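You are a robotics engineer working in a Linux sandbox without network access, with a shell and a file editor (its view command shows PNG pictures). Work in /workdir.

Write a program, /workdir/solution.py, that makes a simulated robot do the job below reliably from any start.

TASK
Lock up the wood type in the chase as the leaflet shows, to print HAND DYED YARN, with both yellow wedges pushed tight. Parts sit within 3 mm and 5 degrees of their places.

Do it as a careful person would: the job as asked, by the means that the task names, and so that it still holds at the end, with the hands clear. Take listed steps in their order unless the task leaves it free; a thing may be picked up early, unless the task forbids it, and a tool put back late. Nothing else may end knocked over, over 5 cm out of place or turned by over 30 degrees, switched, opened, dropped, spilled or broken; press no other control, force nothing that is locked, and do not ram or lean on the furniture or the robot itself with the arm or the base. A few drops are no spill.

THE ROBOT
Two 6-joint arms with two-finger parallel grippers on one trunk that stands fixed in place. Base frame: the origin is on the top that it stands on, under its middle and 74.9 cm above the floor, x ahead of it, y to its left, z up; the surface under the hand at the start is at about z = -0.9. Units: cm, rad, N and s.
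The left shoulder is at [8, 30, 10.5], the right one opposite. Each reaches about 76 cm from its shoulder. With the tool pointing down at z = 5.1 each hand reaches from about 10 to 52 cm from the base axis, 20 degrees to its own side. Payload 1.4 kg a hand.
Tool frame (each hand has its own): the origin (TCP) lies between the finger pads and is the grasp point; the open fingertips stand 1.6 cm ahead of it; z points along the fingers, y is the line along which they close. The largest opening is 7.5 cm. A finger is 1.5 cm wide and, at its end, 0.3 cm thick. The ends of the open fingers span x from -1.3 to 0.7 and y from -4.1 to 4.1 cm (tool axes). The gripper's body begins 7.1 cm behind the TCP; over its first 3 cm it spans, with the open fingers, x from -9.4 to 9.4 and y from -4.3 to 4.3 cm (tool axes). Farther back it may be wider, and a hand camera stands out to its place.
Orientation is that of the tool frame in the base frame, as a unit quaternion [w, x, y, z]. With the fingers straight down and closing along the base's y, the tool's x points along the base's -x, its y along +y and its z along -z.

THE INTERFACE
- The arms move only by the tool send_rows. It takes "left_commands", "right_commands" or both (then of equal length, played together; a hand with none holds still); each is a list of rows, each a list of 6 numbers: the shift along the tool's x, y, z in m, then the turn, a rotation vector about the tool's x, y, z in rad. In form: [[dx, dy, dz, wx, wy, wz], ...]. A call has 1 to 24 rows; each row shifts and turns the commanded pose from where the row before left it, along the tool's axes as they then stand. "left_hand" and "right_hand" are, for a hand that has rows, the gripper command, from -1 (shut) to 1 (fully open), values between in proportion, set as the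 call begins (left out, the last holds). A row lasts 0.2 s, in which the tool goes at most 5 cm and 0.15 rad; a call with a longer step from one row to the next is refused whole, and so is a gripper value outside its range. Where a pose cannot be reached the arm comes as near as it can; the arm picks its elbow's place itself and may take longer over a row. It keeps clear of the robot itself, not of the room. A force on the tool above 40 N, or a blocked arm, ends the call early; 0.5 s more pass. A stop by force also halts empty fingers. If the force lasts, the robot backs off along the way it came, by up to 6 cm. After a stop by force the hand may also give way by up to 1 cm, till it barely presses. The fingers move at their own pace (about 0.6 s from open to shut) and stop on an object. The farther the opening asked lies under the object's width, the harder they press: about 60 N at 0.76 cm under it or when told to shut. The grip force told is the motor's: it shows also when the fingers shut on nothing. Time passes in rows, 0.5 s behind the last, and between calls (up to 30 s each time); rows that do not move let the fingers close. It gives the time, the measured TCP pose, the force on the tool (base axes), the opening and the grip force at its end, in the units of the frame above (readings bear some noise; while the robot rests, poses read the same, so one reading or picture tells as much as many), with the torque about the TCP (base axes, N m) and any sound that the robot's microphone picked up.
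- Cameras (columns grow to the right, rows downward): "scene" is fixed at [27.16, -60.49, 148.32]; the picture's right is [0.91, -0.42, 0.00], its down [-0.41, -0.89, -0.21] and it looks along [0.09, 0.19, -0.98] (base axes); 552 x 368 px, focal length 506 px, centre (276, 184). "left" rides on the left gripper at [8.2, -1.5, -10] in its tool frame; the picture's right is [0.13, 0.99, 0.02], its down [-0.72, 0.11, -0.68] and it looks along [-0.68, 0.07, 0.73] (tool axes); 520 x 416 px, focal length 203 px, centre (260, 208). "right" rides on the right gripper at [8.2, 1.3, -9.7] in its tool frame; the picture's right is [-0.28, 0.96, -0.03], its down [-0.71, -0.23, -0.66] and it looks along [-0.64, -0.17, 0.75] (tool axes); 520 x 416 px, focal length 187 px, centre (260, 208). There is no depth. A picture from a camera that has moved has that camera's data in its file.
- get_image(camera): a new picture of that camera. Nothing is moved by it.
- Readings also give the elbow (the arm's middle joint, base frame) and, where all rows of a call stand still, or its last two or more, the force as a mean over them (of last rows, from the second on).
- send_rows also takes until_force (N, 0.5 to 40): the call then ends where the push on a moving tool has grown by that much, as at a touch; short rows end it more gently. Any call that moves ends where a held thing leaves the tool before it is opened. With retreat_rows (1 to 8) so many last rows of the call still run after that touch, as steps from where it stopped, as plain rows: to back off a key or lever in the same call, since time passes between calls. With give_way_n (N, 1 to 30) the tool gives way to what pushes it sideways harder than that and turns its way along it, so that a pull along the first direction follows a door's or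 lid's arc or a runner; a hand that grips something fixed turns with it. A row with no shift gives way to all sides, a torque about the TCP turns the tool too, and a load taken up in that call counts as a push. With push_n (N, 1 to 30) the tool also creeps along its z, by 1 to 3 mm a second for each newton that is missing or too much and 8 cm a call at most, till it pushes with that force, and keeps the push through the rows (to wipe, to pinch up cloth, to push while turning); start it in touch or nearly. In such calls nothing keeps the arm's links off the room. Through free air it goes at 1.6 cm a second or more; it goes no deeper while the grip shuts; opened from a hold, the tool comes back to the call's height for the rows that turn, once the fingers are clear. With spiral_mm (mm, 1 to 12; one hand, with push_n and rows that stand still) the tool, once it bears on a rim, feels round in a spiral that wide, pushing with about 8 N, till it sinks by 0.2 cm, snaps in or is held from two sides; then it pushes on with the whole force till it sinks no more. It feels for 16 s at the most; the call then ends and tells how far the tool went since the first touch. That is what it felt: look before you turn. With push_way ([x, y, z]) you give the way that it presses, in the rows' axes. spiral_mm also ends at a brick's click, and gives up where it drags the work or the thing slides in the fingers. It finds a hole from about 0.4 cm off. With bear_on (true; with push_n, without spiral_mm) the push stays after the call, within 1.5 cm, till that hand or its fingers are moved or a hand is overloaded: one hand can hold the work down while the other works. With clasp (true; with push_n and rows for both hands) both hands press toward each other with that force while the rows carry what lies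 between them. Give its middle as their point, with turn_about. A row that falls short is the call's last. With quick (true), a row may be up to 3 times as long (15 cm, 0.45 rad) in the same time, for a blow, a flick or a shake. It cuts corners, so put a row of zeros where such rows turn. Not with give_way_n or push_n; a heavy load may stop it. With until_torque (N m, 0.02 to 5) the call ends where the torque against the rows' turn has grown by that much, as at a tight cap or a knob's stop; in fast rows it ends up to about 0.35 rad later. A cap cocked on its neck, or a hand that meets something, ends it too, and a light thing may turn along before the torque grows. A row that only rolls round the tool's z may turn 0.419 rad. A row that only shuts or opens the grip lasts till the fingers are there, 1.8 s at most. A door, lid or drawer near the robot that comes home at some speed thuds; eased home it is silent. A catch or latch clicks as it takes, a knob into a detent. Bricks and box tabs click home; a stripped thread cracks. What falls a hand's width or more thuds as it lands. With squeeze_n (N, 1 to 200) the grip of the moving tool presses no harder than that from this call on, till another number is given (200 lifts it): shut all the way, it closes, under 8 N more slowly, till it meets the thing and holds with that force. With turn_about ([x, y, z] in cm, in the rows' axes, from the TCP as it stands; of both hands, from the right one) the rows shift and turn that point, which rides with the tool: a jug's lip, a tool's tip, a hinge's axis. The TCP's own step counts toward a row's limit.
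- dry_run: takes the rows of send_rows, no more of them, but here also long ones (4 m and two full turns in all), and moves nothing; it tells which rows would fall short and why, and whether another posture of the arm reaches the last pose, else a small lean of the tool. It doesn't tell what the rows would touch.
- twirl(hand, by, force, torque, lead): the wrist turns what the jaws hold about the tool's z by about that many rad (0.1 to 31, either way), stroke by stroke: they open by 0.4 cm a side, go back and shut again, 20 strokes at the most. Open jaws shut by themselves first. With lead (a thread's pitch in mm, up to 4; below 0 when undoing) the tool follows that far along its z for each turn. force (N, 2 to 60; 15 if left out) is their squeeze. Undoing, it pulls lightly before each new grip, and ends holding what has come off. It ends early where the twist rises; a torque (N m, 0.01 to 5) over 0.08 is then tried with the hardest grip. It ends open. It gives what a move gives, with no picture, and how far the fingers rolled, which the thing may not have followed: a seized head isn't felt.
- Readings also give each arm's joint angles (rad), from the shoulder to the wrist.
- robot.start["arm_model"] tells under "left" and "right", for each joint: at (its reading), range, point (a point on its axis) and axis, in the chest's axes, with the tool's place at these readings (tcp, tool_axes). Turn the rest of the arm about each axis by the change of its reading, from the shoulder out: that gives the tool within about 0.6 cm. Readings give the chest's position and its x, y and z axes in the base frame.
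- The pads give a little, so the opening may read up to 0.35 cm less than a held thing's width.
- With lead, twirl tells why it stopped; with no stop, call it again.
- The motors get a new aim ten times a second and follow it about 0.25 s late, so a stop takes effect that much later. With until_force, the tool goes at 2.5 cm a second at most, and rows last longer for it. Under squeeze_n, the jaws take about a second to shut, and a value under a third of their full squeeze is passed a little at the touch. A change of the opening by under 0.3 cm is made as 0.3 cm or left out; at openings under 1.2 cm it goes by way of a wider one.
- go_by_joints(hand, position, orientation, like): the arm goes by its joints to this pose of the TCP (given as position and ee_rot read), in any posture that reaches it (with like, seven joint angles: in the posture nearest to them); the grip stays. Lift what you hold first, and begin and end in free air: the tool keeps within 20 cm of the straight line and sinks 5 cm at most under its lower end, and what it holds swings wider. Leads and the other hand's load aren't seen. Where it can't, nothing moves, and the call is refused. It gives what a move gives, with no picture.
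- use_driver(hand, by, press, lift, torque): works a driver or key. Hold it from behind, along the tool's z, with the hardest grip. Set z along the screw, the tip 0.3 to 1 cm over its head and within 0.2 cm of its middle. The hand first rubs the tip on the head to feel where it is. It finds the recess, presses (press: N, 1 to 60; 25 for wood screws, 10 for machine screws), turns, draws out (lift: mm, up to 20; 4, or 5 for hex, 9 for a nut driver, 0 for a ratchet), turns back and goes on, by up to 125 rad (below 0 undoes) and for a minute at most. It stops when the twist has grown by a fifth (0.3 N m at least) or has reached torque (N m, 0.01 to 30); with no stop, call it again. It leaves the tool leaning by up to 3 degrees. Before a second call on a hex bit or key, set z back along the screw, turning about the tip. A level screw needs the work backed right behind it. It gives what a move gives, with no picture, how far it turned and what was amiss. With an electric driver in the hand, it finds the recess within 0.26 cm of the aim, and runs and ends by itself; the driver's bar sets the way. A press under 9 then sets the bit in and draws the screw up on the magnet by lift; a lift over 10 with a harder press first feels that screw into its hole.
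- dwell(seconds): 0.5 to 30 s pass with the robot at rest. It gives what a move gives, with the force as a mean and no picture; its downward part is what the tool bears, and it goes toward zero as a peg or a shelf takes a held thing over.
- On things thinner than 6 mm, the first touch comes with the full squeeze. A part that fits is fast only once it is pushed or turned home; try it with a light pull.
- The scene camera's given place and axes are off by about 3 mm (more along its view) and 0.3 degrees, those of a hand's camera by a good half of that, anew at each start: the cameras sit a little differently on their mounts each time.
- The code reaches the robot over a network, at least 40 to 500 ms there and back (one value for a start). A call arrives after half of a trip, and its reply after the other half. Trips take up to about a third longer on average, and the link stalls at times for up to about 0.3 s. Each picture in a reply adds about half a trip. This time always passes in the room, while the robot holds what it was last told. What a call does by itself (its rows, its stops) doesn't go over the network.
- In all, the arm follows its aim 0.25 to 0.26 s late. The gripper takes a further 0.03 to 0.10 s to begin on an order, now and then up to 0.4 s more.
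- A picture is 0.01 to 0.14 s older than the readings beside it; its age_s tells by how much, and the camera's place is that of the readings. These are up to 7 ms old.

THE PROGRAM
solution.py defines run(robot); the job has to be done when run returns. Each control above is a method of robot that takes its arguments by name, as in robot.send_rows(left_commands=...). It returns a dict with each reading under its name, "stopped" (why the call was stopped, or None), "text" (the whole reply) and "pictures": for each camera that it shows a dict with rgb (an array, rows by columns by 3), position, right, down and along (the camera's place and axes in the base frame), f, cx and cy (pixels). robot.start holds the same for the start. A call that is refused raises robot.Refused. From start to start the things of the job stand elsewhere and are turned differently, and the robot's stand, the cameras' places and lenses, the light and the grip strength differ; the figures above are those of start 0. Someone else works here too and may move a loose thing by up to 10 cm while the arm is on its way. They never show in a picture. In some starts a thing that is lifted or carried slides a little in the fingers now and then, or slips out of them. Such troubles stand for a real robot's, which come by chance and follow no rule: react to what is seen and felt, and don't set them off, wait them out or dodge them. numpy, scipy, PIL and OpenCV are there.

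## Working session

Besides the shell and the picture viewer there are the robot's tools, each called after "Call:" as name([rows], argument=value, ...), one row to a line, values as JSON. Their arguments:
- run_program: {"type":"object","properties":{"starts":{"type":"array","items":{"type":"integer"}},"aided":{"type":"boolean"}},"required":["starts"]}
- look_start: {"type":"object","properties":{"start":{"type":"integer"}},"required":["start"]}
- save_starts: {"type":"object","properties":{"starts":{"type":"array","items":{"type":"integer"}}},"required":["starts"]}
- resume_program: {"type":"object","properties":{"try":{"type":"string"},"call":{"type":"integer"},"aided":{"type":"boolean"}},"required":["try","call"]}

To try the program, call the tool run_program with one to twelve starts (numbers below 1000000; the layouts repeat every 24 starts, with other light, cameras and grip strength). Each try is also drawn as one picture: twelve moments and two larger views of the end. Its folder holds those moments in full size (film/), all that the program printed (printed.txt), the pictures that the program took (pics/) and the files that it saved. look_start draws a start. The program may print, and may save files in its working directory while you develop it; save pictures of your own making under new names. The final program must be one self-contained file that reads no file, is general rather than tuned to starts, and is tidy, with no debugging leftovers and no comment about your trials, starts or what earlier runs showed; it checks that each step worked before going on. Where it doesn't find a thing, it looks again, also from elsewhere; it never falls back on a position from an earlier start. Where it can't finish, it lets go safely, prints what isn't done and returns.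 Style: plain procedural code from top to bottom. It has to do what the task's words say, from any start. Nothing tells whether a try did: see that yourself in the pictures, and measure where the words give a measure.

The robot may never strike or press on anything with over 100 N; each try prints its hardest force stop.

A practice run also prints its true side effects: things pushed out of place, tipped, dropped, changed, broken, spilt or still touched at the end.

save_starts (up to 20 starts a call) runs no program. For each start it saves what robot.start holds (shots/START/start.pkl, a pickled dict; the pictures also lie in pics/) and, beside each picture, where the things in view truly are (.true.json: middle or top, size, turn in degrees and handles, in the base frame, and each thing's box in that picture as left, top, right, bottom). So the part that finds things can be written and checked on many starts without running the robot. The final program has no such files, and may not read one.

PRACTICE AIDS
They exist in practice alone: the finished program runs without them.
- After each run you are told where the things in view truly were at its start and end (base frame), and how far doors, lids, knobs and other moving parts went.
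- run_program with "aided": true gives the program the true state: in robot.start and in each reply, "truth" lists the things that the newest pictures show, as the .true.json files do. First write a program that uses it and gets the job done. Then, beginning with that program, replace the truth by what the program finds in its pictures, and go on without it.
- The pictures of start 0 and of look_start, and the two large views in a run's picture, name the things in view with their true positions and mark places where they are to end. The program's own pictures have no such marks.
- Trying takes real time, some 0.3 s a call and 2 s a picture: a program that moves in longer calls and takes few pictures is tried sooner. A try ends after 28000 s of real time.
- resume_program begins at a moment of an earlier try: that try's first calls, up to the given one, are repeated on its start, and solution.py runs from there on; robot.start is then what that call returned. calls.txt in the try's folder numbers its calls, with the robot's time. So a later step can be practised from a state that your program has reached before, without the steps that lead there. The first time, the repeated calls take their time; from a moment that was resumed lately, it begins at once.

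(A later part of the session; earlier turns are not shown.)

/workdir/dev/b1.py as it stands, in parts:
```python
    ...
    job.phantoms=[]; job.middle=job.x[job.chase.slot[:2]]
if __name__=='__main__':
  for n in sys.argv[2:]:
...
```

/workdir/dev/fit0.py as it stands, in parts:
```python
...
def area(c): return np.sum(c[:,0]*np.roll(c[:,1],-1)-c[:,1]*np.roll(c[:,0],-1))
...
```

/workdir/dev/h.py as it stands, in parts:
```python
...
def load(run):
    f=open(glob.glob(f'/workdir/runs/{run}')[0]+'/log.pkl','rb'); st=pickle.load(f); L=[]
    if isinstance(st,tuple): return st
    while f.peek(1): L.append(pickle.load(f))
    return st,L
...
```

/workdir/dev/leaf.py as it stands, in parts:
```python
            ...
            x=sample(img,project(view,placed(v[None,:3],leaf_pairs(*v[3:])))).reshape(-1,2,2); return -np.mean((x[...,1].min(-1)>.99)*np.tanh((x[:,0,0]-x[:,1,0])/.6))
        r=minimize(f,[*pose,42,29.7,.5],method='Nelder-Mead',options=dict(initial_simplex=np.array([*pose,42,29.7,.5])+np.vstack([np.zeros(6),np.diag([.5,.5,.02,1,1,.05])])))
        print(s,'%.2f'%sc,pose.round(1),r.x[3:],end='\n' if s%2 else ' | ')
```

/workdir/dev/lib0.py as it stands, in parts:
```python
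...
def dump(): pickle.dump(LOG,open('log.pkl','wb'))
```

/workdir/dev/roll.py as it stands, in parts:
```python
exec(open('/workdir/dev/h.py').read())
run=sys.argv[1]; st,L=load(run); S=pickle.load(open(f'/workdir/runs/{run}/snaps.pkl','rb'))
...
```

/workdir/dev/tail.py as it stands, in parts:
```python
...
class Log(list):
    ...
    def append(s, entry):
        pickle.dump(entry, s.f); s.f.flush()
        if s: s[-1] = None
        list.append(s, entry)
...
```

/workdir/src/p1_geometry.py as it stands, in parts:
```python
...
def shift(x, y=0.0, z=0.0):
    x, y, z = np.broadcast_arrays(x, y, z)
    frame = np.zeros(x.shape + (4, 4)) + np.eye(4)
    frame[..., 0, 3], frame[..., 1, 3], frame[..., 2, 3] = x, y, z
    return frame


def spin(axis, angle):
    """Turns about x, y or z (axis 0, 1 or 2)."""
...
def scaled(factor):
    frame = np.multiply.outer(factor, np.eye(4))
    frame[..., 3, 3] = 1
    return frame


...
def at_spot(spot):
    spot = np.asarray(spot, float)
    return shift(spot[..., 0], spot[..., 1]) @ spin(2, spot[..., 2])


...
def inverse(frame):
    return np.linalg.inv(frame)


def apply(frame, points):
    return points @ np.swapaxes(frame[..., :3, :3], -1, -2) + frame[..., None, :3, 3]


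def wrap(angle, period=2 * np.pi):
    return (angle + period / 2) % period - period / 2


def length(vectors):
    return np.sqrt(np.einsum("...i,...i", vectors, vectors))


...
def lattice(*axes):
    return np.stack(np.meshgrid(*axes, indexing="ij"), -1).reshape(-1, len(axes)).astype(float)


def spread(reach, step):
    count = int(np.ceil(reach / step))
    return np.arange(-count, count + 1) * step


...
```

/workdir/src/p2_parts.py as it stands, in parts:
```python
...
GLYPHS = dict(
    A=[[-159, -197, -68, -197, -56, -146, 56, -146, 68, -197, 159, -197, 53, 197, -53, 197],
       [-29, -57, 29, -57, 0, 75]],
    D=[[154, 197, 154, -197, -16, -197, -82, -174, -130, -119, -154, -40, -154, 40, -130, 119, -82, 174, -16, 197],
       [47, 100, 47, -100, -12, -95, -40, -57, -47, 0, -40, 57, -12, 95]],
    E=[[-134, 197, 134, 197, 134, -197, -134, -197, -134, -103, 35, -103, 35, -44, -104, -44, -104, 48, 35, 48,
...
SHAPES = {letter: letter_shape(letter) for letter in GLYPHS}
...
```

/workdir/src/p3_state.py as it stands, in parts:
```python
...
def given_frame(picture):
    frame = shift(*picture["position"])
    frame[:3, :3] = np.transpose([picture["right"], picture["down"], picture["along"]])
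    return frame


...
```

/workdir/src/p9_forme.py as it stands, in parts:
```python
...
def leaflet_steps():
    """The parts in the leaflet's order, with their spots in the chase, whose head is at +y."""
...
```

```bash
cd /workdir && cat > dev/ver.py <<'E'
# ver.py RUN... : the last hand pictures are registered on the glyphs alone; targets are drawn, wedge offsets fitted
exec(open('dev/h.py').read())
from scipy.optimize import minimize
S=leaflet_steps(); R0=20
n=22*R0; ink=np.zeros((n,n),np.uint8); area=np.zeros((n,n),np.uint8)
px=lambda P,R=R0,n=n:np.round((P[:,:2]*[R,-R]+n/2-.5)*16).astype(np.int32)
for s in S:
    if s.kind in GLYPHS:
        cv2.fillPoly(area,[px(SHAPES[s.kind].outline+s.spot[:2])],255,8,4)
        for i,l in enumerate(GLYPHS[s.kind]): cv2.fillPoly(ink,[px(np.reshape(l,(-1,2))/100+s.spot[:2])],255*(i==0),cv2.LINE_AA,4)
yy,xx=np.nonzero(area[::2,::2]); P=np.c_[(2*xx+.5-n/2)/R0,-(2*yy+.5-n/2)/R0,0*xx+2.27]; val=cv2.GaussianBlur(ink,(0,0),1.5)[2*yy,2*xx]/127.5-1
which=np.array([np.abs((P[:,:2]-s.spot[:2])/SHAPES[s.kind].outline.max(0)).max(1) for s in S if s.kind in GLYPHS]).argmin(0)
def proj(v,M,Q):
    c=apply(M,Q); return c[:,:2]/np.maximum(c[:,2:],.1)*v.f+[259.5,207.5]
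def smp(im,uv):
    uv=np.float32(uv); k=len(uv); uv=np.r_[uv,np.zeros((-k%1000,2),np.float32)].reshape(-1,1000,2)
    r=cv2.remap(im,uv,None,cv2.INTER_LINEAR); return r.reshape(-1,*im.shape[2:])[:k]
def score(v,M,g,st=1):
    uv=proj(v,M,P[::st]); a,w=smp(g,uv).T; t=val[::st]; k=which[::st]; B=lambda x:np.bincount(k,x*w,12); N=B(1+0*a)+1e-3
    c=B(a*t)-B(a)*B(t)/N; return (c/np.sqrt(np.abs((B(a*a)-B(a)**2/N+.003*N)*(B(t*t)-B(t)**2/N))+1e-3)*N/np.bincount(k,minlength=12)).sum()
def six(p):
    M=shift(*p[:3]); M[:3,:3]=Rotation.from_rotvec(p[3:]/8).as_matrix(); return shift(-2,2,2)@M@shift(2,-2,-2)
def views_of(run,count):
    V=[]
    for f in [f for f in sorted(glob.glob(f'runs/{run}/pics/*.png'),key=lambda f:int(os.path.basename(f).split('_')[0])) if 'scene' not in f][-count:]:
        d=json.load(open(f[:-3]+'json')); F=np.eye(4); F[:3]=np.array([d[k] for k in('right','down','along','position')]).T
        rgb=cv2.imread(f)[...,::-1].copy(); g=-np.log(rgb[...,0]/255.+.1).astype(np.float32)
        l=cv2.GaussianBlur(np.log(rgb/255.+.1),(0,0),5); m=np.ones_like(g); m[190:]=(l[...,0]-l[...,2])[190:]>np.median((l[...,0]-l[...,2])[350:,220:300])+.15
        V.append(Record(name=os.path.basename(f)[:-4],F=F,f=d['f'],rgb=rgb,g=[np.dstack([cv2.GaussianBlur(g,(0,0),b),m]) for b in(2.5,.7)]))
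    return V
def coarse(v):
    R=3; c=v.F[:3,3]; Q=lattice(spread(36,1/R)[::-1],spread(36,1/R),[2.5])[:,[1,0,2]]+[*c[:2],0]; k=int(len(Q)**.5)
    a,w=smp(v.g[1],proj(v,inverse(v.F),Q)).T; a,w=a.reshape(k,k),w.reshape(k,k); B=lambda x:cv2.GaussianBlur(x*w,(0,0),4)/(cv2.GaussianBlur(w,(0,0),4)+1e-3); a=a-B(a); a=np.float32(w*a/np.sqrt(B(a*a)+.01)); best=[]
    T=cv2.GaussianBlur(np.float32((ink/127.5-1-val.mean())*(area>0)),(0,0),3)
    for sc in(.9,.97,1.04,1.12):
        for yaw in range(0,360,4):
            A=cv2.getRotationMatrix2D((n/2,n/2),yaw,sc*R/R0); A[:,2]+=42-n/2; r=cv2.matchTemplate(a,cv2.warpAffine(T,A,(85,85)),cv2.TM_CCORR); _,m,_,(x,y)=cv2.minMaxLoc(r)
            best.append((m/sc**2,sc,yaw,Q.reshape(k,k,3)[y+42,x+42]))
    best.sort(key=lambda b:-b[0]); out=[]
    for b in best:
        if all(abs(wrap(b[2]-o[2],360))>12 for o in out): out.append(b)
    return [inverse(v.F)@shift(*q)@spin(2,np.radians(yaw))@scaled(sc)@shift(0,0,-2.27) for _,sc,yaw,q in out[:2]]
def fit(v):
    res=[]
    for M in coarse(v):
        for g,st in((v.g[0],7),(v.g[1],3)):
            r=minimize(lambda p:-score(v,M@six(p),g,st),np.zeros(6),method='BFGS',options=dict(eps=.01,maxiter=40)); M=M@six(r.x)
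        res.append((-r.fun,M))
    v.score,M=max(res,key=lambda r:r[0]); r=minimize(lambda p:-score(v,M@six(p),v.g[1],2),np.zeros(6),method='Nelder-Mead',options=dict(initial_simplex=np.r_[np.zeros((1,6)),np.eye(6)*.08],maxfev=400)); v.M=M@six(r.x); v.score=-r.fun
def top(v,mid,half,R,z):
    Q=lattice(spread(half[1],1/R)[::-1],spread(half[0],1/R),[z])[:,[1,0,2]]+[*mid,0]; w=len(spread(half[0],1/R)); im=smp(v.rgb,proj(v,v.M,Q)).reshape(-1,w,3); im=(255*(im/255.)**.65).astype(np.uint8); eye=np.linalg.inv(v.M)[:3,3]
    for s in S[-4:]:
        sh=SHAPES[s.kind]; Q=apply(at_spot(s.spot),np.c_[sh.outline,np.full(4,sh.top)]); Q=eye+(Q-eye)*(eye[2]-z)/(eye[2]-Q[:,2:]); C=(Q[:,:2]-mid)*[R,-R]+[w//2,len(im)//2]
        for a,b in zip(C,np.roll(C,1,0)):
            for c in np.linspace(a,b,max(2,int(length(a-b)/7))): cv2.circle(im,tuple(np.round(c*16).astype(int)),12,(0,0,255) if s.kind=='wedge' else (0,255,255),-1,cv2.LINE_AA,4)
    return im
def quality(v,s):
    Q=lattice([-2,0,2],[-1,0,1],[2.08]); Q=apply(at_spot(s.spot),Q); uv=proj(v,v.M,Q); eye=np.linalg.inv(v.M)[:3,3]-Q[4]
    return (v.score>1.5)*min(v.score,5)*smp(v.g[1],uv)[:,1].mean()**3*eye[2]/length(eye)**2
if __name__=='__main__':
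  for run in sys.argv[1:]:
    V=views_of(run,5)
    for v in V: fit(v)
    print(run,[(v.name,round(v.score,1)) for v in V],flush=True); pickle.dump([(v.name,v.M,v.score) for v in V],open(f'v/ver_{run}.pkl','wb')); ims=[]
    v=max(V[-3:],key=lambda v:v.score); ims.append(top(v,[0,0],[11,11.5],14,2.08)); cv2.putText(ims[-1],f'{run} {v.name}',(3,12),0,.4,(0,255,255))
    v=max(V,key=lambda v:quality(v,S[-2])); a=top(v,S[-2].spot[:2]-[1,0],[3,5.75],28,2.08); cv2.putText(a,v.name,(3,12),0,.4,(0,255,255))
    v=max(V[-2:],key=lambda v:quality(v,S[-1])); b=np.rot90(top(v,S[-1].spot[:2]+[0,1],[8.05,3.5],20,2.08)).copy(); cv2.putText(b,v.name,(3,12),0,.4,(0,255,255))
    h=min(map(len,[ims[0],a,b])); cv2.imwrite(f'v/ver_{run}.png',np.hstack([i[:h] for i in(ims[0],a,b)])[...,::-1])
E
(time python dev/ver.py 037_start61 037_start62 037_start63 037_start64 037_start65) > /tmp/a 2>&1 & python dev/ver.py 037_start66 037_start67 037_start68 037_start69 037_start70; wait; cat /tmp/a
cat > dev/verm.py <<'E'
import sys,cv2,numpy as np
ims=[cv2.imread(f'v/ver_{r}.png') for r in sys.argv[2:]]; ims+=[ims[0]*0]*(len(ims)%2)
cv2.imwrite(sys.argv[1],np.vstack([np.hstack(ims[i:i+2]) for i in range(0,len(ims),2)]))
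E
python dev/verm.py v/m1.png 037_start6{1,2,3,4,5,6}; python dev/verm.py v/m2.png 037_start{67,68,69,70}
```

```text
037_start66 [('881_right', np.float64(9.3)), ('883_right', np.float64(5.2)), ('885_right', np.float64(8.5)), ('900_right', np.float64(9.5)), ('902_right', np.float64(9.7))]
037_start67 [('810_right', np.float64(9.3)), ('812_right', np.float64(4.8)), ('814_right', np.float64(6.5)), ('828_right', np.float64(7.8)), ('830_right', np.float64(9.4))]
037_start68 [('847_right', np.float64(8.5)), ('849_right', np.float64(2.0)), ('852_right', np.float64(8.1)), ('866_right', np.float64(8.9)), ('868_right', np.float64(8.4))]
037_start69 [('701_right', np.float64(8.7)), ('703_right', np.float64(3.6)), ('705_right', np.float64(4.9)), ('719_right', np.float64(5.5)), ('722_right', np.float64(3.7))]
037_start70 [('864_right', np.float64(10.1)), ('866_right', np.float64(5.2)), ('870_right', np.float64(8.0)), ('886_right', np.float64(9.6)), ('888_right', np.float64(10.3))]
037_start61 [('878_right', np.float64(9.8)), ('880_right', np.float64(8.7)), ('884_right', np.float64(8.7)), ('898_right', np.float64(9.2)), ('901_right', np.float64(6.7))]
037_start62 [('1023_left', np.float64(7.5)), ('1025_left', np.float64(5.3)), ('1029_left', np.float64(8.2)), ('1046_left', np.float64(9.5)), ('1049_left', np.float64(1.6))]
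037_start63 [('783_right', np.float64(9.0)), ('785_right', np.float64(7.3)), ('789_right', np.float64(9.0)), ('803_right', np.float64(10.4)), ('805_right', np.float64(8.9))]
037_start64 [('755_left', np.float64(8.8)), ('757_left', np.float64(5.4)), ('759_left', np.float64(8.4)), ('773_left', np.float64(9.4)), ('775_left', np.float64(10.5))]
037_start65 [('891_right', np.float64(8.9)), ('893_right', np.float64(8.4)), ('895_right', np.float64(8.1)), ('909_right', np.float64(9.2)), ('911_right', np.float64(1.8))]

real	0m31.252s
user	0m28.963s
sys	0m0.571s
```

View /workdir/v/m1.png

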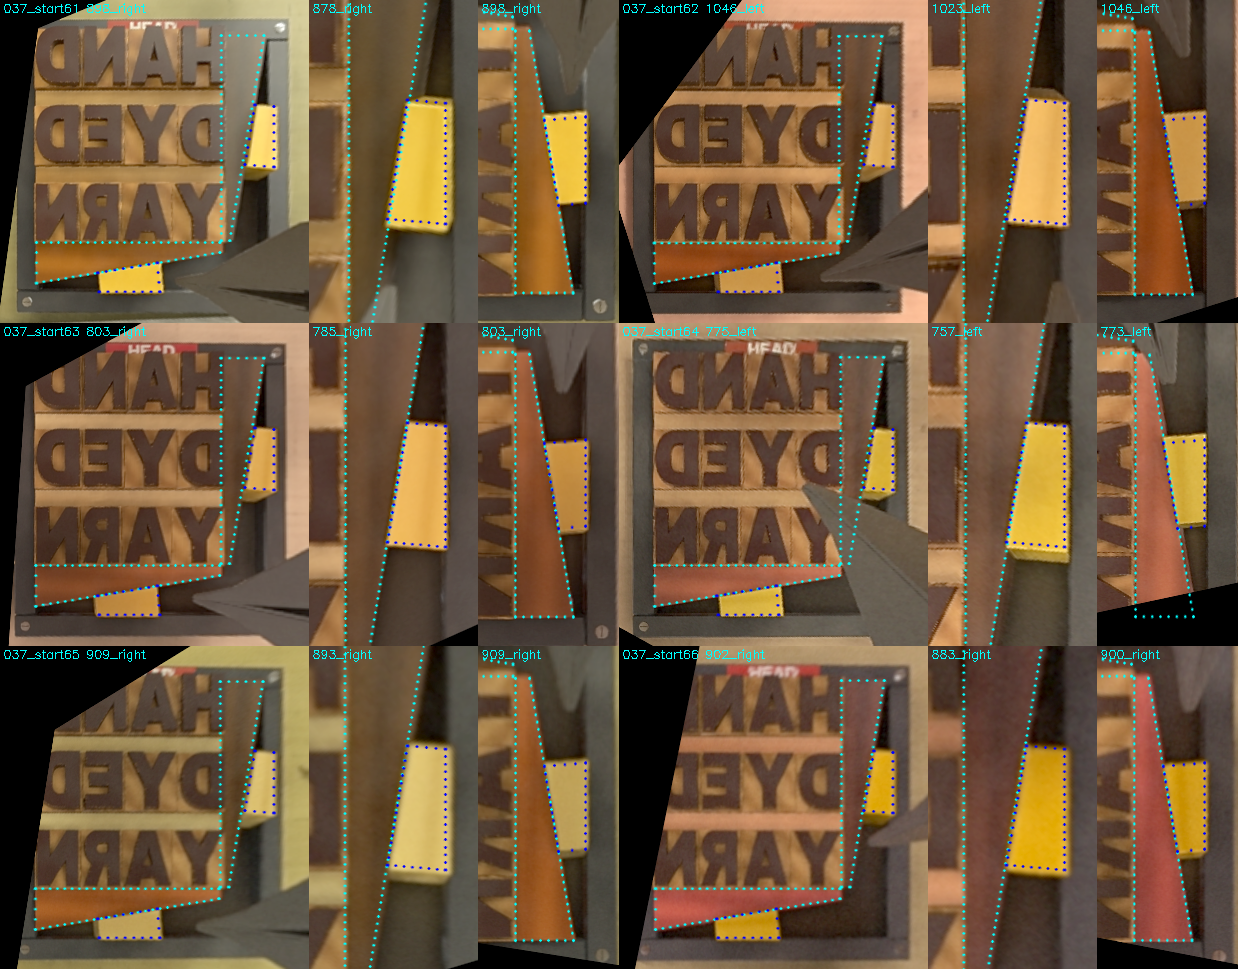

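View /workdir/v/m2.png

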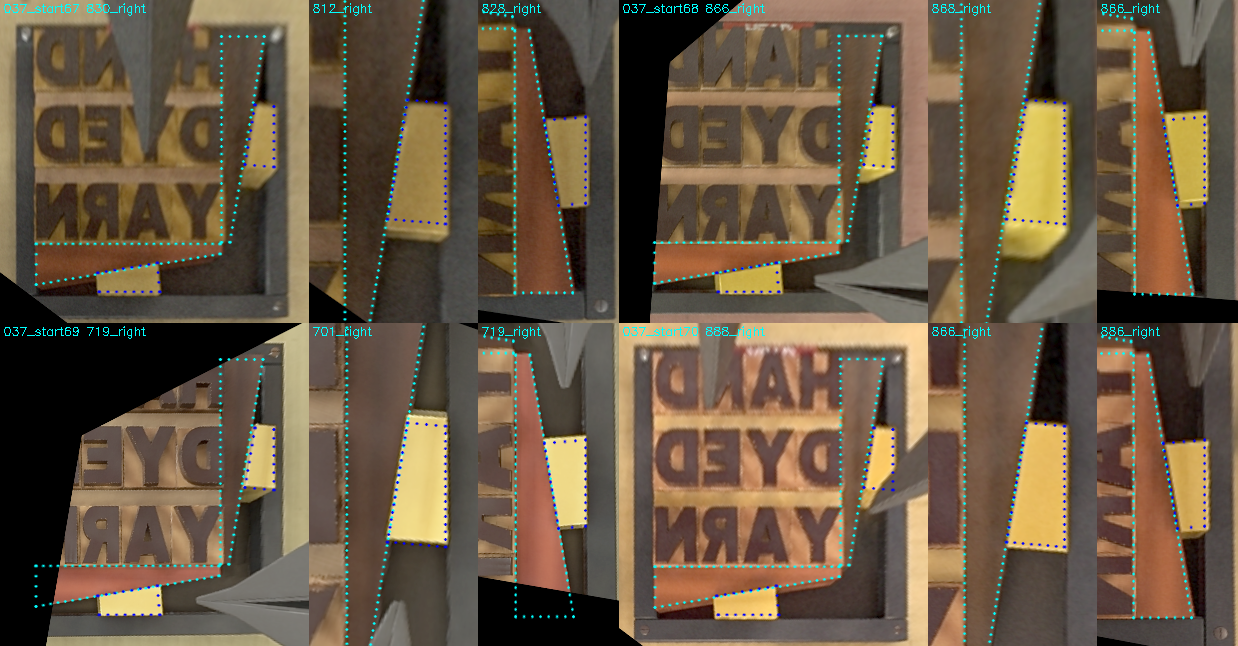

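```bash
cd /workdir; grep -h "^end dark\|end dark" runs/03[0-6]*/printed.txt | cut -c1-80 | tail -50; grep -h "press 16\|press 15.5\|press 13" runs/03[0-6]*/printed.txt | awk '{print $(0)}' | grep "press 16" | cut -c1-40 | sort -k4 -n | awk '{printf "%s ", $4}'; grep -h "Not done" runs/0[23]*/printed.txt | sort | uniq -c | sort -rn | head
```

```text
      9 Not done: part 15 (dark taper) is not in its place.
      6 Not done: part 18 (wedge) is not in its place.
      5 Not done: part 8 (Y) is not in its place.
      5 Not done: part 17 (wedge) is not in its place.
      5 Not done: part 16 (red taper) is not in its place.
      5 Not done: part 14 (Y) is not in its place.
      5 Not done: part 13 (A) is not in its place.
      5 Not done: part 12 (R) is not in its place.
      5 Not done: part 11 (N) is not in its place.
      4 Not done: part 9 (D) is not in its place.
```

```bash
cd /workdir && cat src/p5*.py; grep -n -A22 "^def inspect" src/*.py
```

```text
# ---------------------------------------------------------------- following known things

def sharpness(view, frame):
    """Pixels per cm on a level face at the frame's origin, in the direction in which they are fewest."""
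    eye = (inverse(frame) @ camera_frame(view))[:3, 3] - [0, 0, 2]
    return view.f * eye[2] / (eye @ eye)


def edges_in_view(view, shape, frame, thing=None):
    """A shape's edge points in its own frame, and which of them exist and are not hidden by other things."""
    edges, eye = shape.edges, (inverse(frame) @ camera_frame(view))[:2, 3]
    heights = np.where(((eye - edges[:, :2]) * edges[:, 2:4]).sum(1) > 0, edges[:, 4], edges[:, 5])
    points = np.c_[edges[:, :2], np.nan_to_num(heights)]
    free = first_hits(all_solids(thing), apply(frame, points), camera_frame(view)[:3, 3]) == 1
    return points, ~np.isnan(heights) & free


def measure_edges(view, thing, frame, reach):
    """Seeks each edge of a thing across its direction: the points, where they show, the normals and the weights."""
    points, shown = edges_in_view(view, thing.shape, frame, thing)
    points, edges = points[shown], thing.shape.edges[shown]
    if len(points) < 5:
        return None
    to_camera, normals = inverse(camera_frame(view)) @ frame, np.c_[edges[:, 2:4], np.zeros(len(edges))]
    uv = pixels(view, to_camera, points)
    along = pixels(view, to_camera, points + np.cross([0, 0, 1], normals) * (0.25 - 0.17 * abs(edges[:, 6:7]))) - uv
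    across = unit(along)[:, ::-1] * [1, -1]
    grain = ((pixels(view, to_camera, points + 0.01 * normals) - uv) * across).sum(1) * 100
    across, grain = across * np.sign(grain)[:, None], abs(grain)
    steps = spread(13, 0.5)
    cuts = np.mean([sample(view.image, (uv + k * along)[:, None] + across[:, None] * steps[:, None])
                    for k in (-1, -0.5, 0, 0.5, 1)], 0)
    change = np.gradient(np.exp(0.5 * cuts[..., :3]), axis=1)
    slope = np.where(edges[:, 6:7] > 0, change @ BRIGHTNESS, np.sqrt(abs((change @ CONTRAST * change).sum(-1))))
    near = steps / np.clip(reach * grain, 1.5, 12)[:, None]
    peak = (slope >= np.roll(slope, 1, 1)) & (slope > np.roll(slope, -1, 1)) & (abs(near) <= 1) & (slope > 0.003)
    rows, best = np.arange(len(uv)), (peak * slope * np.exp(-near ** 2)).argmax(1)
    before, at, after = (slope[rows, (best + k) % len(steps)] for k in (-1, 0, 1))
    offset = steps[best] + 0.25 * (before - after) / np.minimum(before - 2 * at + after, -1e-9)
    good = peak[rows, best] & (grain > 2) & ((cuts[..., 3] > 0.99) | (abs(near) > 1.3)).all(1)
    if good.sum() < 8:
        return None
    weights = min(1, (12 if thing.kind == "chase" else 7) / good.sum()) / (0.3 + (grain * edges[:, 7]) ** 2)
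    return points[good], (uv + across * offset[:, None])[good], across[good], weights[good]


def trial_states():
    """The states that are in doubt, and the estimate followed by a small change of each of them."""
    open_ = np.flatnonzero(np.diag(job.cov) > 0)
    return open_, np.vstack([job.x, job.x + 1e-5 * np.eye(len(job.x))[open_]])


def least_score(kind):
    return 0.4 if kind in LETTERS or kind == "chase" else 0.33


def follow(view, thing, open_, trials):
    """The frame in which a known thing shows in a view, or None."""
    frame = shape_frame(thing)
    grain = sharpness(view, frame)
    if grain < (2.5 if thing.kind == "chase" else 3.2):
        return None
    points, shown = edges_in_view(view, thing.shape, frame, thing)
    to_camera = inverse(camera_frame(view, trials)) @ shape_frame(thing, trials)
    if (shown * sample(view.image, pixels(view, to_camera[0], points))[:, 3]).mean() < 0.1:
        return None
    eye = inverse(to_camera[0])[:3, 3]
    rays = apply(inverse(to_camera[0]), to_camera[:, :3, 3]) - eye
    drift = (eye - rays * eye[2] / rays[:, 2:])[1:, :2] / 1e-5
    doubt = np.sqrt(np.trace(drift.T @ job.cov[np.ix_(open_, open_)] @ drift))
    turn_doubt = np.sqrt(job.cov[thing.slot[2], thing.slot[2]]) + 0.015 * doubt
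    distance, angle = min(0.3 + 2 * doubt, 4), min(0.03 + 2 * turn_doubt, 0.6)
    flat = flatten(view, frame, thing.shape.top, abs(thing.shape.outline).max(0) + distance + 5)
    for extra in (0, 1):
        spot, score, share = best_match(flat, thing.shape,
                                        spots_around(thing.shape, 0, distance + extra, angle + 0.2 * extra), shown)
        if score > least_score(thing.kind) + 0.1 * extra or share < 0.6:
            break
    else:
        thing.misses += grain > 5 and share > 0.75
        return None
    if (score < least_score(thing.kind) + 0.2 * extra * (share < 0.6)
            or share < min(0.6, (0.15 if thing.kind == "chase" else 0.35) + 0.4 * doubt)):
        return None
    if (thing.seated and thing.kind in GLOW
            and mean_colour(view, to_camera[0] @ at_spot(spot), thing.shape.face) @ GLOW[thing.kind] < -0.15):
        return None
    if length(spot[:2]) > 1 and any(other.kind == thing.kind and other is not thing and not other.holder and
                                    length((thing_frame(other)
                                            - frame @ at_spot(spot))[:2, 3]) < 1.2 for other in job.things):
        return None
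    if length(spot[:2]) > 0.3 + 3 * doubt or abs(spot[2]) > 0.07 + 3 * turn_doubt:
        if share < 0.7 or grain < 5 or score < 0.55:
            thing.misses += grain > 5 and share > 0.75
            return None
        loosen(thing, length(spot[:2]), abs(spot[2]))
    thing.score, thing.misses, thing.seen = score, 0, job.looks
    return frame @ at_spot(spot)


def correct(view, matches):
    """The filter's update from things with the frames in which they show."""
    open_, trials = trial_states()
    prior, cov = job.x[open_], job.cov[np.ix_(open_, open_)]
    from_room = inverse(camera_frame(view, trials))
    varied = [from_room @ shape_frame(thing, trials) for thing, _ in matches]
    gain = cov
    for round_, reach in enumerate((0.3, 0.25, 0.2)):
        sets, slopes = [], []
        for (thing, frame), to_camera in zip(matches, varied):
            wide = 1 + (thing.kind == "chase") * (2 - round_) * 25 * np.sqrt(cov[SIZE, SIZE])
            found = measure_edges(view, thing, shape_frame(thing) if round_ else frame, reach * wide)
            if found:
                across = (pixels(view, to_camera, found[0]) * found[2]).sum(-1)
                slopes.append((across[1:] - across[0]).T / 1e-5)
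                sets.append((thing, *found))
        if not sets:
            break
        slopes, weights = np.vstack(slopes), np.concatenate([found[4] for found in sets])
        for step in range(4):
            from_room = inverse(camera_frame(view))
            misfit = np.concatenate([((pixels(view, from_room @ shape_frame(thing), points) - uv) * across).sum(1)
                                     for thing, points, uv, across, _ in sets])
            usual = 1e3 if round_ == step == 0 else max(1, 2 * np.median(abs(misfit)))
            weighed = slopes.T * weights / (1 + (misfit / usual) ** 2)
            gain = np.linalg.solve(np.eye(len(cov)) + cov @ (weighed @ slopes), cov)
            job.x[open_] = prior + gain @ (weighed @ (slopes @ (job.x[open_] - prior) - misfit))
        view.misfit = np.median(abs(misfit))  # dev
    job.cov[np.ix_(open_, open_)] = (gain + gain.T) / 2


def take_in(view):
    """Finds the known things in a view and learns from them."""
    job.looks += 1
    for thing in job.things:
        loosen(thing, 0.012, 0.012 / length(thing.shape.outline).max())
    for letters in (True, False):
        open_, trials = trial_states()
        matches = [(thing, follow(view, thing, open_, trials)) for thing in job.things
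                   if (thing.kind in LETTERS) == letters and not thing.holder]
        correct(view, [(thing, frame) for thing, frame in matches if frame is not None])
    view.frame = camera_frame(view)


def look(arm):
    view = new_view(job.robot.get_image(camera=arm.name)["pictures"][arm.name], arm)
    take_in(view)
    return view


def check_hold(view, thing):
    """Sees whether a held part has slid down in the fingers. Returns how clearly it shows there."""
    tool, frame = tool_frame(thing.holder), thing_frame(thing)
    drop, along, swing = lattice(np.arange(-0.5, 1.8, 0.07), spread(0.3, 0.1), spread(0.24, 0.03)).T
    pivot = tool @ shift(*TIP[0])
    frames = pivot @ spin(1, swing) @ inverse(pivot) @ shift(*np.outer(tool[:2, 0], along), -drop) @ frame
    agree, count = wire_scores(view, wire_field(view, 0.8), thing.shape.wires, frames @ scaled(job.x[SIZE]))
    scores = agree / (count + 2) - 0.08 * np.tanh(abs(drop) / 0.3) - 0.3 * abs(along) - 0.4 * abs(swing)
    held = apply(inverse(frames) @ tool, TIP)[:, 0, 2] < thing.shape.top * job.x[SIZE] + 0.4
    slid = drop[np.where(held, scores, -9).argmax()]
    note("slid", slid, scores.max(), scores[abs(drop) < 0.15].max())
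    if abs(slid) > 0.35:
        thing.grip = inverse(tool) @ shift(0, 0, -slid) @ frame
    return scores.max()


def note_joints(arm, q):
    """Takes new joint readings; the errors that belong to one posture fade with the way gone."""
    keep = np.exp(-(length(q - arm.q) / 0.8) ** 0.7)
    job.x[arm.wobble] *= keep
    job.cov[arm.wobble] *= keep
    job.cov[:, arm.wobble] *= keep
    job.cov[arm.wobble, arm.wobble] += (1 - keep ** 2) * WOBBLE ** 2
    arm.q = q


FINGER_LINES = np.array([[[0.62, 0.24, 1.46], [0.6, 0.68, -0.9]], [[0.62, 0, 1.46], [0.6, 0, -0.9]],
                         [[-0.55, 0, 1.49], [-2.5, 0, -1]], [[0.62, 0, 1.46], [-0.55, 0, 1.49]],
                         [[0.62, 0, 1.46], [0.62, 0.24, 1.46]]])


def sight_fingers(arm, views):
    """Learns how a hand's camera sits on its bracket from where the fingertips show."""
    offsets = lattice(*[spread(0.5, 0.06)] * 3)
    scores = -0.25 * length(offsets) ** 2
    for view in views:
        lines = np.vstack([(FINGER_LINES + [0, view.gap / 2, 0]) * [1, side, 1] for side in (1, -1)])
        points = lines[:, :1] + (lines[:, 1:] - lines[:, :1]) * np.linspace(0.15, 0.85, 6)[:, None]
        uv = pixels(view, inverse(arm.mount), (points + offsets[:, None, None]).reshape(-1, 3)).reshape(-1, 10, 6, 2)
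        doubled = -(unit(uv[0, :, -1] - uv[0, :, 0]) @ [1, 1j]) ** 2
        field = sample(edge_field(view.image), uv).mean(2)
        agree = field[..., 2] * doubled.real + field[..., 3] * doubled.imag
        scores += agree @ np.tile([1, 0.3, 1, 0.6, 0.6], 2) / 7 / len(views)
    open_, trials = trial_states()
    tip = np.array([[0, 0, 1.0]])
    shows = (apply(arm.mount @ inverse(arm.mount @ nudged(trials[:, arm.bracket])), tip) - tip)[:, 0]
    slopes, cov = (shows[1:] - shows[0]).T / 1e-5, job.cov[np.ix_(open_, open_)]
    gain = cov @ slopes.T @ np.linalg.inv(slopes @ cov @ slopes.T + np.diag([0.06, 0.04, 0.08]) ** 2)
    job.x[open_] += gain @ (offsets[scores.argmax()] - shows[0])
    job.cov[np.ix_(open_, open_)] -= gain @ slopes @ cov
src/p8z_fallen.py:145:def inspect(thing):
src/p8z_fallen.py-146-    """Sees whether a part that seems to overlap its neighbours lies on top of them."""
src/p8z_fallen.py-147-    spot = job.x[thing.slot[:3]]
src/p8z_fallen.py-148-    forget(thing)
src/p8z_fallen.py-149-    if not find_fallen(thing.kind, spot[:2], 1):
src/p8z_fallen.py-150-        lay(new_thing(thing.kind, spot, 0.15, 1), spot)
src/p8z_fallen.py-151-
src/p8z_fallen.py-152-
src/p8z_fallen.py-153-def lose(thing, stray):
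src/p8z_fallen.py-154-    """Forgets a part, so that it is looked for again. It may have tumbled by about so many cm."""
src/p8z_fallen.py-155-    job.lost.append((upright_kind(thing), job.x[thing.slot[:2]], stray))
src/p8z_fallen.py-156-    forget(thing)
src/p8z_fallen.py-157-
src/p8z_fallen.py-158-
src/p8z_fallen.py-159-def find_lost():
src/p8z_fallen.py-160-    while job.lost:
src/p8z_fallen.py-161-        kind, middle, stray = job.lost.pop()
src/p8z_fallen.py-162-        if not (stray and find_fallen(kind, middle, stray) or search_for(kind, middle, 15, 5)):
src/p8z_fallen.py-163-            for offset in [0, *(9 * COMPASS[::2, :2])]:
src/p8z_fallen.py-164-                if find_fallen(kind, middle + offset, 4):
src/p8z_fallen.py-165-                    break
src/p8z_fallen.py-166-
src/p8z_fallen.py-167-
```

```bash
cd /workdir && ls runs/035*/ | head -20; grep -l "part 15" runs/0[23]*/printed.txt; grep -rl "end dark" runs/03* --include=*.txt | head -3; cat dev/build.py | head -50
```

```text
calls.txt
cases.pkl
film
film.png
log.pkl
notes.txt
pics
printed.txt
snaps.pkl
solution.py
runs/023_start22/printed.txt
runs/023_start32/printed.txt
runs/023_start49/printed.txt
runs/024_start53/printed.txt
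runs/024_start56/printed.txt
runs/024_start58/printed.txt
runs/036_start58/printed.txt
runs/037_start61/printed.txt
runs/037_start67/printed.txt
runs/036_start41/notes.txt
runs/036_start42/notes.txt
runs/036_start53/notes.txt
"""build.py [dev|final] [extra dev file]"""
import sys,glob,re
src=''.join(open(f).read() for f in sorted(glob.glob('/workdir/src/p*.py')))
if sys.argv[1]=='final':
    src=''.join(l for l in src.splitlines(True) if not l.lstrip().startswith('note(') and not l.rstrip().endswith('# dev'))
elif sys.argv[1]=='resume':
    import pickle,base64
    S=pickle.load(open(f'/workdir/runs/{sys.argv[2]}/snaps.pkl','rb')); n=max(k for k in S if k<=int(sys.argv[3])); print('call',n)
    src+=open('/workdir/dev/tail.py').read()+f"BLOB = {base64.b64encode(S[n])!r}\ndef main(robot):\n    restore(robot, BLOB)\n    lock_up()\n"+''.join(open(f).read() for f in sys.argv[4:])
else:
    src+=open('/workdir/dev/tail.py').read()+''.join(open(f).read() for f in sys.argv[2:])
compile(src,'solution.py','exec'); open('/workdir/solution.py','w').write(src); print(len(src.splitlines()),'lines')
```

```bash
cd /workdir && grep  "end dark" runs/0{2[3-4],36}*/notes.txt | cut -c6-100 | sed 's/notes.txt//' | tail -40; grep -h "press 16" runs/0{2[3-4],36}*/notes.txt | head -3;  grep -h "press 16" runs/0{2[3-4],36}*/notes.txt | sed 's/.*press 16[.0]* //' | awk '{print $1}' | sort -n | tr '\n' ' '
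```

```text
023_start22/:1438 end dark taper [ 0.41 -0.06 -0.49] 
023_start32/:666 end dark taper [0.11 0.45 0.09] 
023_start35/:712 end dark taper [0.04 0.03 0.02] 
023_start5/:764 end dark taper [ 0.09 -0.07  0.01] 
023_start50/:818 end dark taper [-0.06  0.01 -0.06] 
023_start51/:702 end dark taper [ 0.07 -0.09 -0.03] 
023_start52/:783 end dark taper [ 0.07 -0.01  0.19] 
023_start54/:778 end dark taper [ 0.09 -0.02 -0.01] 
024_start57/:1220 end dark taper [ 0.11 -0.02  0.04] 
024_start59/:1076 end dark taper [0.06 0.08 0.04] 
036_start41/:1338 end dark taper [ 0.13  0.11 -0.07] 
036_start42/:1356 end dark taper [ 0.14  0.02 -0.  ] 
036_start53/:1018 end dark taper [ 0.05  0.02 -0.01] 
036_start55/:1251 end dark taper [ 0.08 -0.01  0.12] 
036_start56/:762 end dark taper [0.06 0.03 0.13] 
1323 press 16 -0.98 [-3.97  0.04  0.95] [-17.61   1.38   4.5 ]
1344 press 16 -0.74 [-3.63  0.01  0.88] [-17.02   3.72   4.3 ]
1370 press 16 -0.65 [-3.54  0.15  1.03] [-14.89  -3.04   6.6 ]
-1.41 -0.98 -0.97 -0.74 -0.65 -0.59 -0.28 -0.18 -0.13 -0.09 -0.07 -0.05 -0.01 0.01 0.03 0.03 0.07 0.20 0.22 0.27 0.27 0.27 0.31 0.38 0.39 0.43 0.48 0.55 0.58 0.59 0.59 0.61 0.61 0.66 0.67 
```

```bash
cd /workdir && grep  "end wedge\|end red" runs/0{2[3-4],36}*/notes.txt | cut -c6-100 | sed 's/notes.txt//' | tail -50; grep -h "press " runs/0{2[3-4],36}*/notes.txt | awk '$4>0.8' | head; grep -h " end [A-Zs]" runs/0{2[3-4],36}*/notes.txt | tr -d '[]' | awk '{m=$4; if(-$5>m)m=-$5; if(m>0.17)print}'
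```

```text
023_start22/:1438 end red taper [ 0.06 -0.27  1.97] 
023_start22/:1438 end wedge [ 0.08 -0.88 -0.13] [0.01 0.05]
023_start22/:1438 end wedge [ 0.93 -0.07  0.46] [0.11 0.15]
023_start32/:666 end red taper [ 0.1   0.06 -0.08] 
023_start32/:666 end wedge [ 0.01 -0.04  0.37] [0.16 0.12]
023_start32/:666 end wedge [-0.13 -0.03 -0.04] [0.12 0.11]
023_start35/:712 end red taper [ 0.11  0.03 -0.25] 
023_start35/:712 end wedge [ 0.03 -0.17  0.54] [0.07 0.09]
023_start35/:712 end wedge [-0.15 -0.12  0.12] [0.14 0.13]
023_start5/:764 end red taper [ 0.17 -0.07 -0.28] 
023_start5/:764 end wedge [ 0.03 -0.1   0.61] [0.05 0.22]
023_start5/:764 end wedge [ 0.05 -0.11  0.4 ] [0.19 0.23]
023_start50/:818 end red taper [ 0.08  0.05 -0.02] 
023_start50/:818 end wedge [-0.03 -0.05  0.13] [0.12 0.12]
023_start50/:818 end wedge [ 0.2  -0.07  0.26] [0.14 0.16]
023_start51/:702 end red taper [ 0.02  0.02 -0.21] 
023_start51/:702 end wedge [0.04 0.01 0.27] [0.03 0.09]
023_start51/:702 end wedge [ 0.21 -0.03  0.03] [0.09 0.13]
023_start52/:783 end red taper [ 0.07  0.05 -0.34] 
023_start52/:783 end wedge [-0.   -0.14  0.16] [0.09 0.1 ]
023_start52/:783 end wedge [-0.08 -0.04  0.05] [0.11 0.11]
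023_start54/:778 end red taper [ 0.08  0.   -0.56] 
023_start54/:778 end wedge [0.1  0.07 0.77] [0.07 0.2 ]
023_start54/:778 end wedge [ 0.03 -0.1  -0.01] [0.14 0.15]
024_start57/:1220 end red taper [ 0.14  0.04 -0.26] 
024_start57/:1220 end wedge [ 0.04 -0.14  0.31] [0.07 0.11]
024_start57/:1220 end wedge [-0.04 -0.07  0.11] [0.11 0.07]
024_start59/:1076 end red taper [ 0.   -0.03 -0.46] 
024_start59/:1076 end wedge [-0.   -0.21  0.03] [0.15 0.13]
024_start59/:1076 end wedge [-0.11 -0.06  0.09] [0.1  0.13]
036_start41/:1338 end red taper [ 0.18 -0.03 -0.22] 
036_start41/:1338 end wedge [ 0.12 -0.06  0.95] [0.04 0.13]
036_start41/:1338 end wedge [-0.01 -0.06 -0.01] [0.12 0.1 ]
036_start42/:1356 end red taper [ 0.16  0.   -0.03] 
036_start42/:1356 end wedge [ 0.06 -0.04  0.13] [0.13 0.16]
036_start42/:1356 end wedge [-0.02 -0.1  -0.03] [0.16 0.16]
036_start53/:1018 end red taper [ 0.23  0.02 -0.05] 
036_start53/:1018 end wedge [-0.02 -0.01  0.  ] [0.21 0.14]
036_start53/:1018 end wedge [-0.01 -0.06  0.14] [0.11 0.14]
036_start55/:1251 end red taper [ 0.02 -0.02 -0.12] 
036_start55/:1251 end wedge [-0.01 -0.16 -0.1 ] [0.16 0.15]
036_start55/:1251 end wedge [ 0.12 -0.1  -0.25] [0.14 0.19]
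036_start56/:762 end red taper [ 0.08  0.09 -0.34] 
036_start56/:762 end wedge [ 0.02 -0.03  0.34] [0.16 0.1 ]
036_start56/:762 end wedge [-0.15 -0.05 -0.01] [0.13 0.13]
1438 end E  0.45 -0.01 -0.28 
1438 end Y  0.43 -0.03  0.21 
1438 end D  0.4   0.   -0.07 
1438 end strip  0.05 -0.26  2.18 
1438 end N  0.14 -0.4   1.68 
1438 end R  0.12 -0.3   2.11 
```

```bash
cd /workdir && tail -42 runs/037_start63/calls.txt | awk '{printf "%s:%s:%s  ", $1,$2,$4}'; echo; python - <<'E'
import cv2,numpy as np
ims=[cv2.imread(f'/workdir/runs/037_start63/pics/{n}_right.png')[::-1,::-1] for n in (789,803,805)]
cv2.imwrite('/workdir/v/a.png',np.hstack(ims))
E
```

```text
707:1611.2:send_rows  708:1611.2:get_image  709:1613.3:send_rows  710:1615.1:send_rows  711:1616.8:send_rows  712:1618.6:send_rows  713:1621.2:send_rows  714:1623.8:send_rows  715:1625.1:send_rows  716:1626.5:send_rows  717:1627.8:send_rows  718:1629.2:send_rows  719:1630.6:send_rows  720:1631.9:send_rows  721:1633.3:send_rows  722:1634.7:send_rows  723:1636.6:send_rows  724:1639.6:send_rows  725:1639.7:get_image  726:1645.5:send_rows  727:1645.5:get_image  728:1650.4:send_rows  729:1654.3:send_rows  730:1654.4:get_image  731:1656.5:send_rows  732:1658.3:send_rows  733:1661.0:send_rows  734:1663.8:send_rows  735:1665.2:send_rows  736:1666.6:send_rows  737:1667.9:send_rows  738:1669.3:send_rows  739:1670.6:send_rows  740:1672.0:send_rows  741:1673.4:send_rows  742:1675.3:send_rows  743:1678.3:send_rows  744:1678.4:get_image  745:1684.0:send_rows  746:1684.1:get_image  747:1689.1:send_rows  748:1690.9:send_rows  
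```

View /workdir/v/a.png

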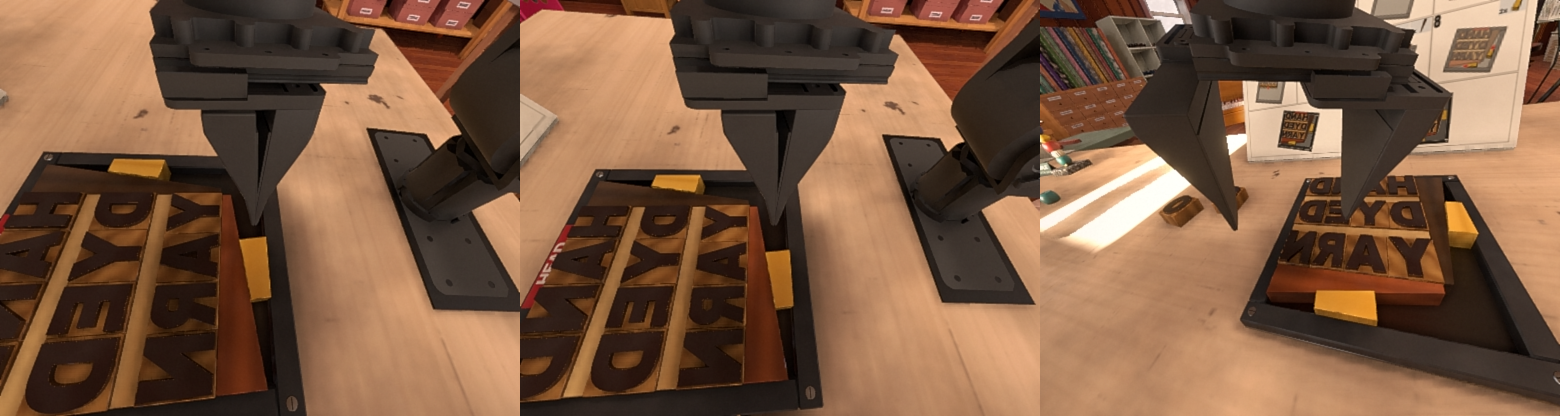

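```bash
cd /workdir; sed -n 1,30p solution.py; cp solution.py dev/solution_037.py.txt
```

```text
"""Locks up wood type in a chase, to print HAND DYED YARN.

The hand cameras find the parts. One Kalman filter keeps the parts' places together with the errors of the
arms, so that every picture also calibrates the arm that took it. Each part is set down a little off its place,
pushed home with the fingertips and checked by sight, in the leaflet's order.

Units are cm, rad and N. A frame is a 4 x 4 matrix, a spot is (x, y, yaw).
"""
from itertools import islice
from types import SimpleNamespace as Record

import cv2
import numpy as np
from scipy.spatial import KDTree
from scipy.spatial.distance import cdist
from scipy.spatial.transform import Rotation

job = Record()


class Trouble(Exception):
    """A move has not worked; it may be tried again."""


class GiveUp(Exception):
    """The job cannot be finished."""


# ---------------------------------------------------------------- geometry
```

```bash
cd /workdir && cat dev/leaf.py | head -30; ls v | grep -i leaf
```

```text
import sys,time; sys.path.insert(0,'/workdir/dev')
from u import *
def make_view(pic):
    return dict(rgb=pic['rgb'],p=np.array(pic['position'],float),R=np.array([pic['right'],pic['down'],pic['along']],float),f=pic['f'],c=np.array([pic['cx']-.5,pic['cy']-.5]))
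def project(view,X):
    d=(X-view['p'])@view['R'].T
    return view['c']+view['f']*d[...,:2]/np.maximum(d[...,2:],1e-3)
def sample(img,uv):
    flat=np.clip(uv.reshape(-1,2),-9,9999).astype(np.float32); n=len(flat)
    flat=np.concatenate([flat,np.zeros((-n%1024,2),np.float32)]).reshape(-1,1024,2)
    out=cv2.remap(img,flat,None,cv2.INTER_LINEAR,borderMode=cv2.BORDER_CONSTANT)
    return out.reshape((-1,)+img.shape[2:])[:n].reshape(uv.shape[:-1]+img.shape[2:])
def placed(poses,pts):
    c,s=np.cos(poses[...,2:3]),np.sin(poses[...,2:3])
    return np.stack([poses[...,0:1]+c*pts[...,0]-s*pts[...,1],poses[...,1:2]+s*pts[...,0]+c*pts[...,1],0*c+pts[...,2]],-1)
def leaf_pairs(W=42,H=29.7,lean=.5):
    pairs=[]
    for u,v in [(u,v) for u in(.135,.375,.615,.855) for v in(.43,.725)]+[(.255,.16),(.735,.16)]*2:
        pairs+=[((u-.105,v),(u,v)),((u+.105,v),(u,v))]
    for t in np.linspace(.05,.95,10):
        pairs+=[((t,.02),(t,-.03))]
    for t in np.linspace(.05,.95,5):
        pairs+=[((.015,t),(-.02,t)),((.985,t),(1.02,t)),((.5+t/2,.97),(.5+t/2,1.03))]
    a=np.array(pairs)
    return np.stack([(a[...,0]-.5)*W,a[...,1]*H*np.sin(lean),a[...,1]*H*np.cos(lean)-.5],-1).reshape(-1,3)
def lscore(view,img,poses,pts):
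    v=sample(img,project(view,placed(poses,pts))).reshape(len(poses),-1,2,2)
    seen=v[...,1].min(-1)>.99
    return (seen*(np.clip((v[...,0,0]-v[...,1,0])/.25,-1,1)*np.clip(v[...,0,0]/.5,0,1))).mean(1)
def lattice(*axes): return np.stack(np.meshgrid(*axes,indexing='ij'),-1).reshape(-1,len(axes))
```

```bash
cd /workdir && cat > dev/lf.py <<'E'
import cv2,numpy as np,glob,sys,os
from multiprocessing import Pool
cv2.setNumThreads(1)
sift=cv2.SIFT_create(1500)
def feats(im): return sift.detectAndCompute(cv2.cvtColor(im,cv2.COLOR_BGR2GRAY),None)
if not os.path.exists('v/leafref.png'):
    im=cv2.imread('runs/037_start61/film/11_2296s.png'); H=cv2.getPerspectiveTransform(np.float32([[156,128],[292,52],[330,156],[210,236]]),np.float32([[0,0],[420,0],[420,297],[0,297]]))
    cv2.imwrite('v/leafref.png',cv2.warpPerspective(im,H,(420,297),flags=cv2.INTER_CUBIC))
ref=cv2.imread('v/leafref.png'); k0,d0=feats(ref)
def best(run):
    B=(0,None,None)
    for f in sorted(glob.glob(f'runs/{run}/pics/*.png'))[::2]:
        if 'scene' in f: continue
        im=cv2.imread(f); k,d=feats(im)
        if len(k)<20: continue
        m=[a for a,b in cv2.BFMatcher().knnMatch(d,d0,k=2) if a.distance<.85*b.distance]
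        if len(m)<10: continue
        H,ok=cv2.findHomography(np.float32([k[a.queryIdx].pt for a in m]),np.float32([k0[a.trainIdx].pt for a in m]),cv2.RANSAC,4)
        n=len({k0[a.trainIdx].pt for a,o in zip(m,ok) if o}) if H is not None else 0
        if n>B[0]: B=(n,f,cv2.warpPerspective(im,H,(420,297),flags=cv2.INTER_CUBIC))
    return B
R=Pool(2).map(best,sys.argv[1:]); print([r[:2] for r in R])
ims=[r[2] for r in R]; cv2.imwrite('v/leafbest.png',max(R,key=lambda r:r[0])[2]); ims+=[ims[0]*0]*(-len(ims)%3)
cv2.imwrite('v/a.png',np.vstack([np.hstack(ims[i:i+3]) for i in range(0,len(ims),3)]))
E
python dev/lf.py 037_start61 037_start63 && cp v/leafbest.png v/leafref.png && python dev/lf.py 037_start6{1,2,3,4,5,6,7,8,9}
```

```text
[(44, 'runs/037_start61/pics/880_right.png'), (47, 'runs/037_start63/pics/744_right.png')]
[(62, 'runs/037_start61/pics/314_right.png'), (28, 'runs/037_start62/pics/057_right.png'), (161, 'runs/037_start63/pics/744_right.png'), (52, 'runs/037_start64/pics/601_right.png'), (65, 'runs/037_start65/pics/710_right.png'), (59, 'runs/037_start66/pics/837_right.png'), (92, 'runs/037_start67/pics/810_right.png'), (69, 'runs/037_start68/pics/394_right.png'), (22, 'runs/037_start69/pics/111_left.png')]
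```

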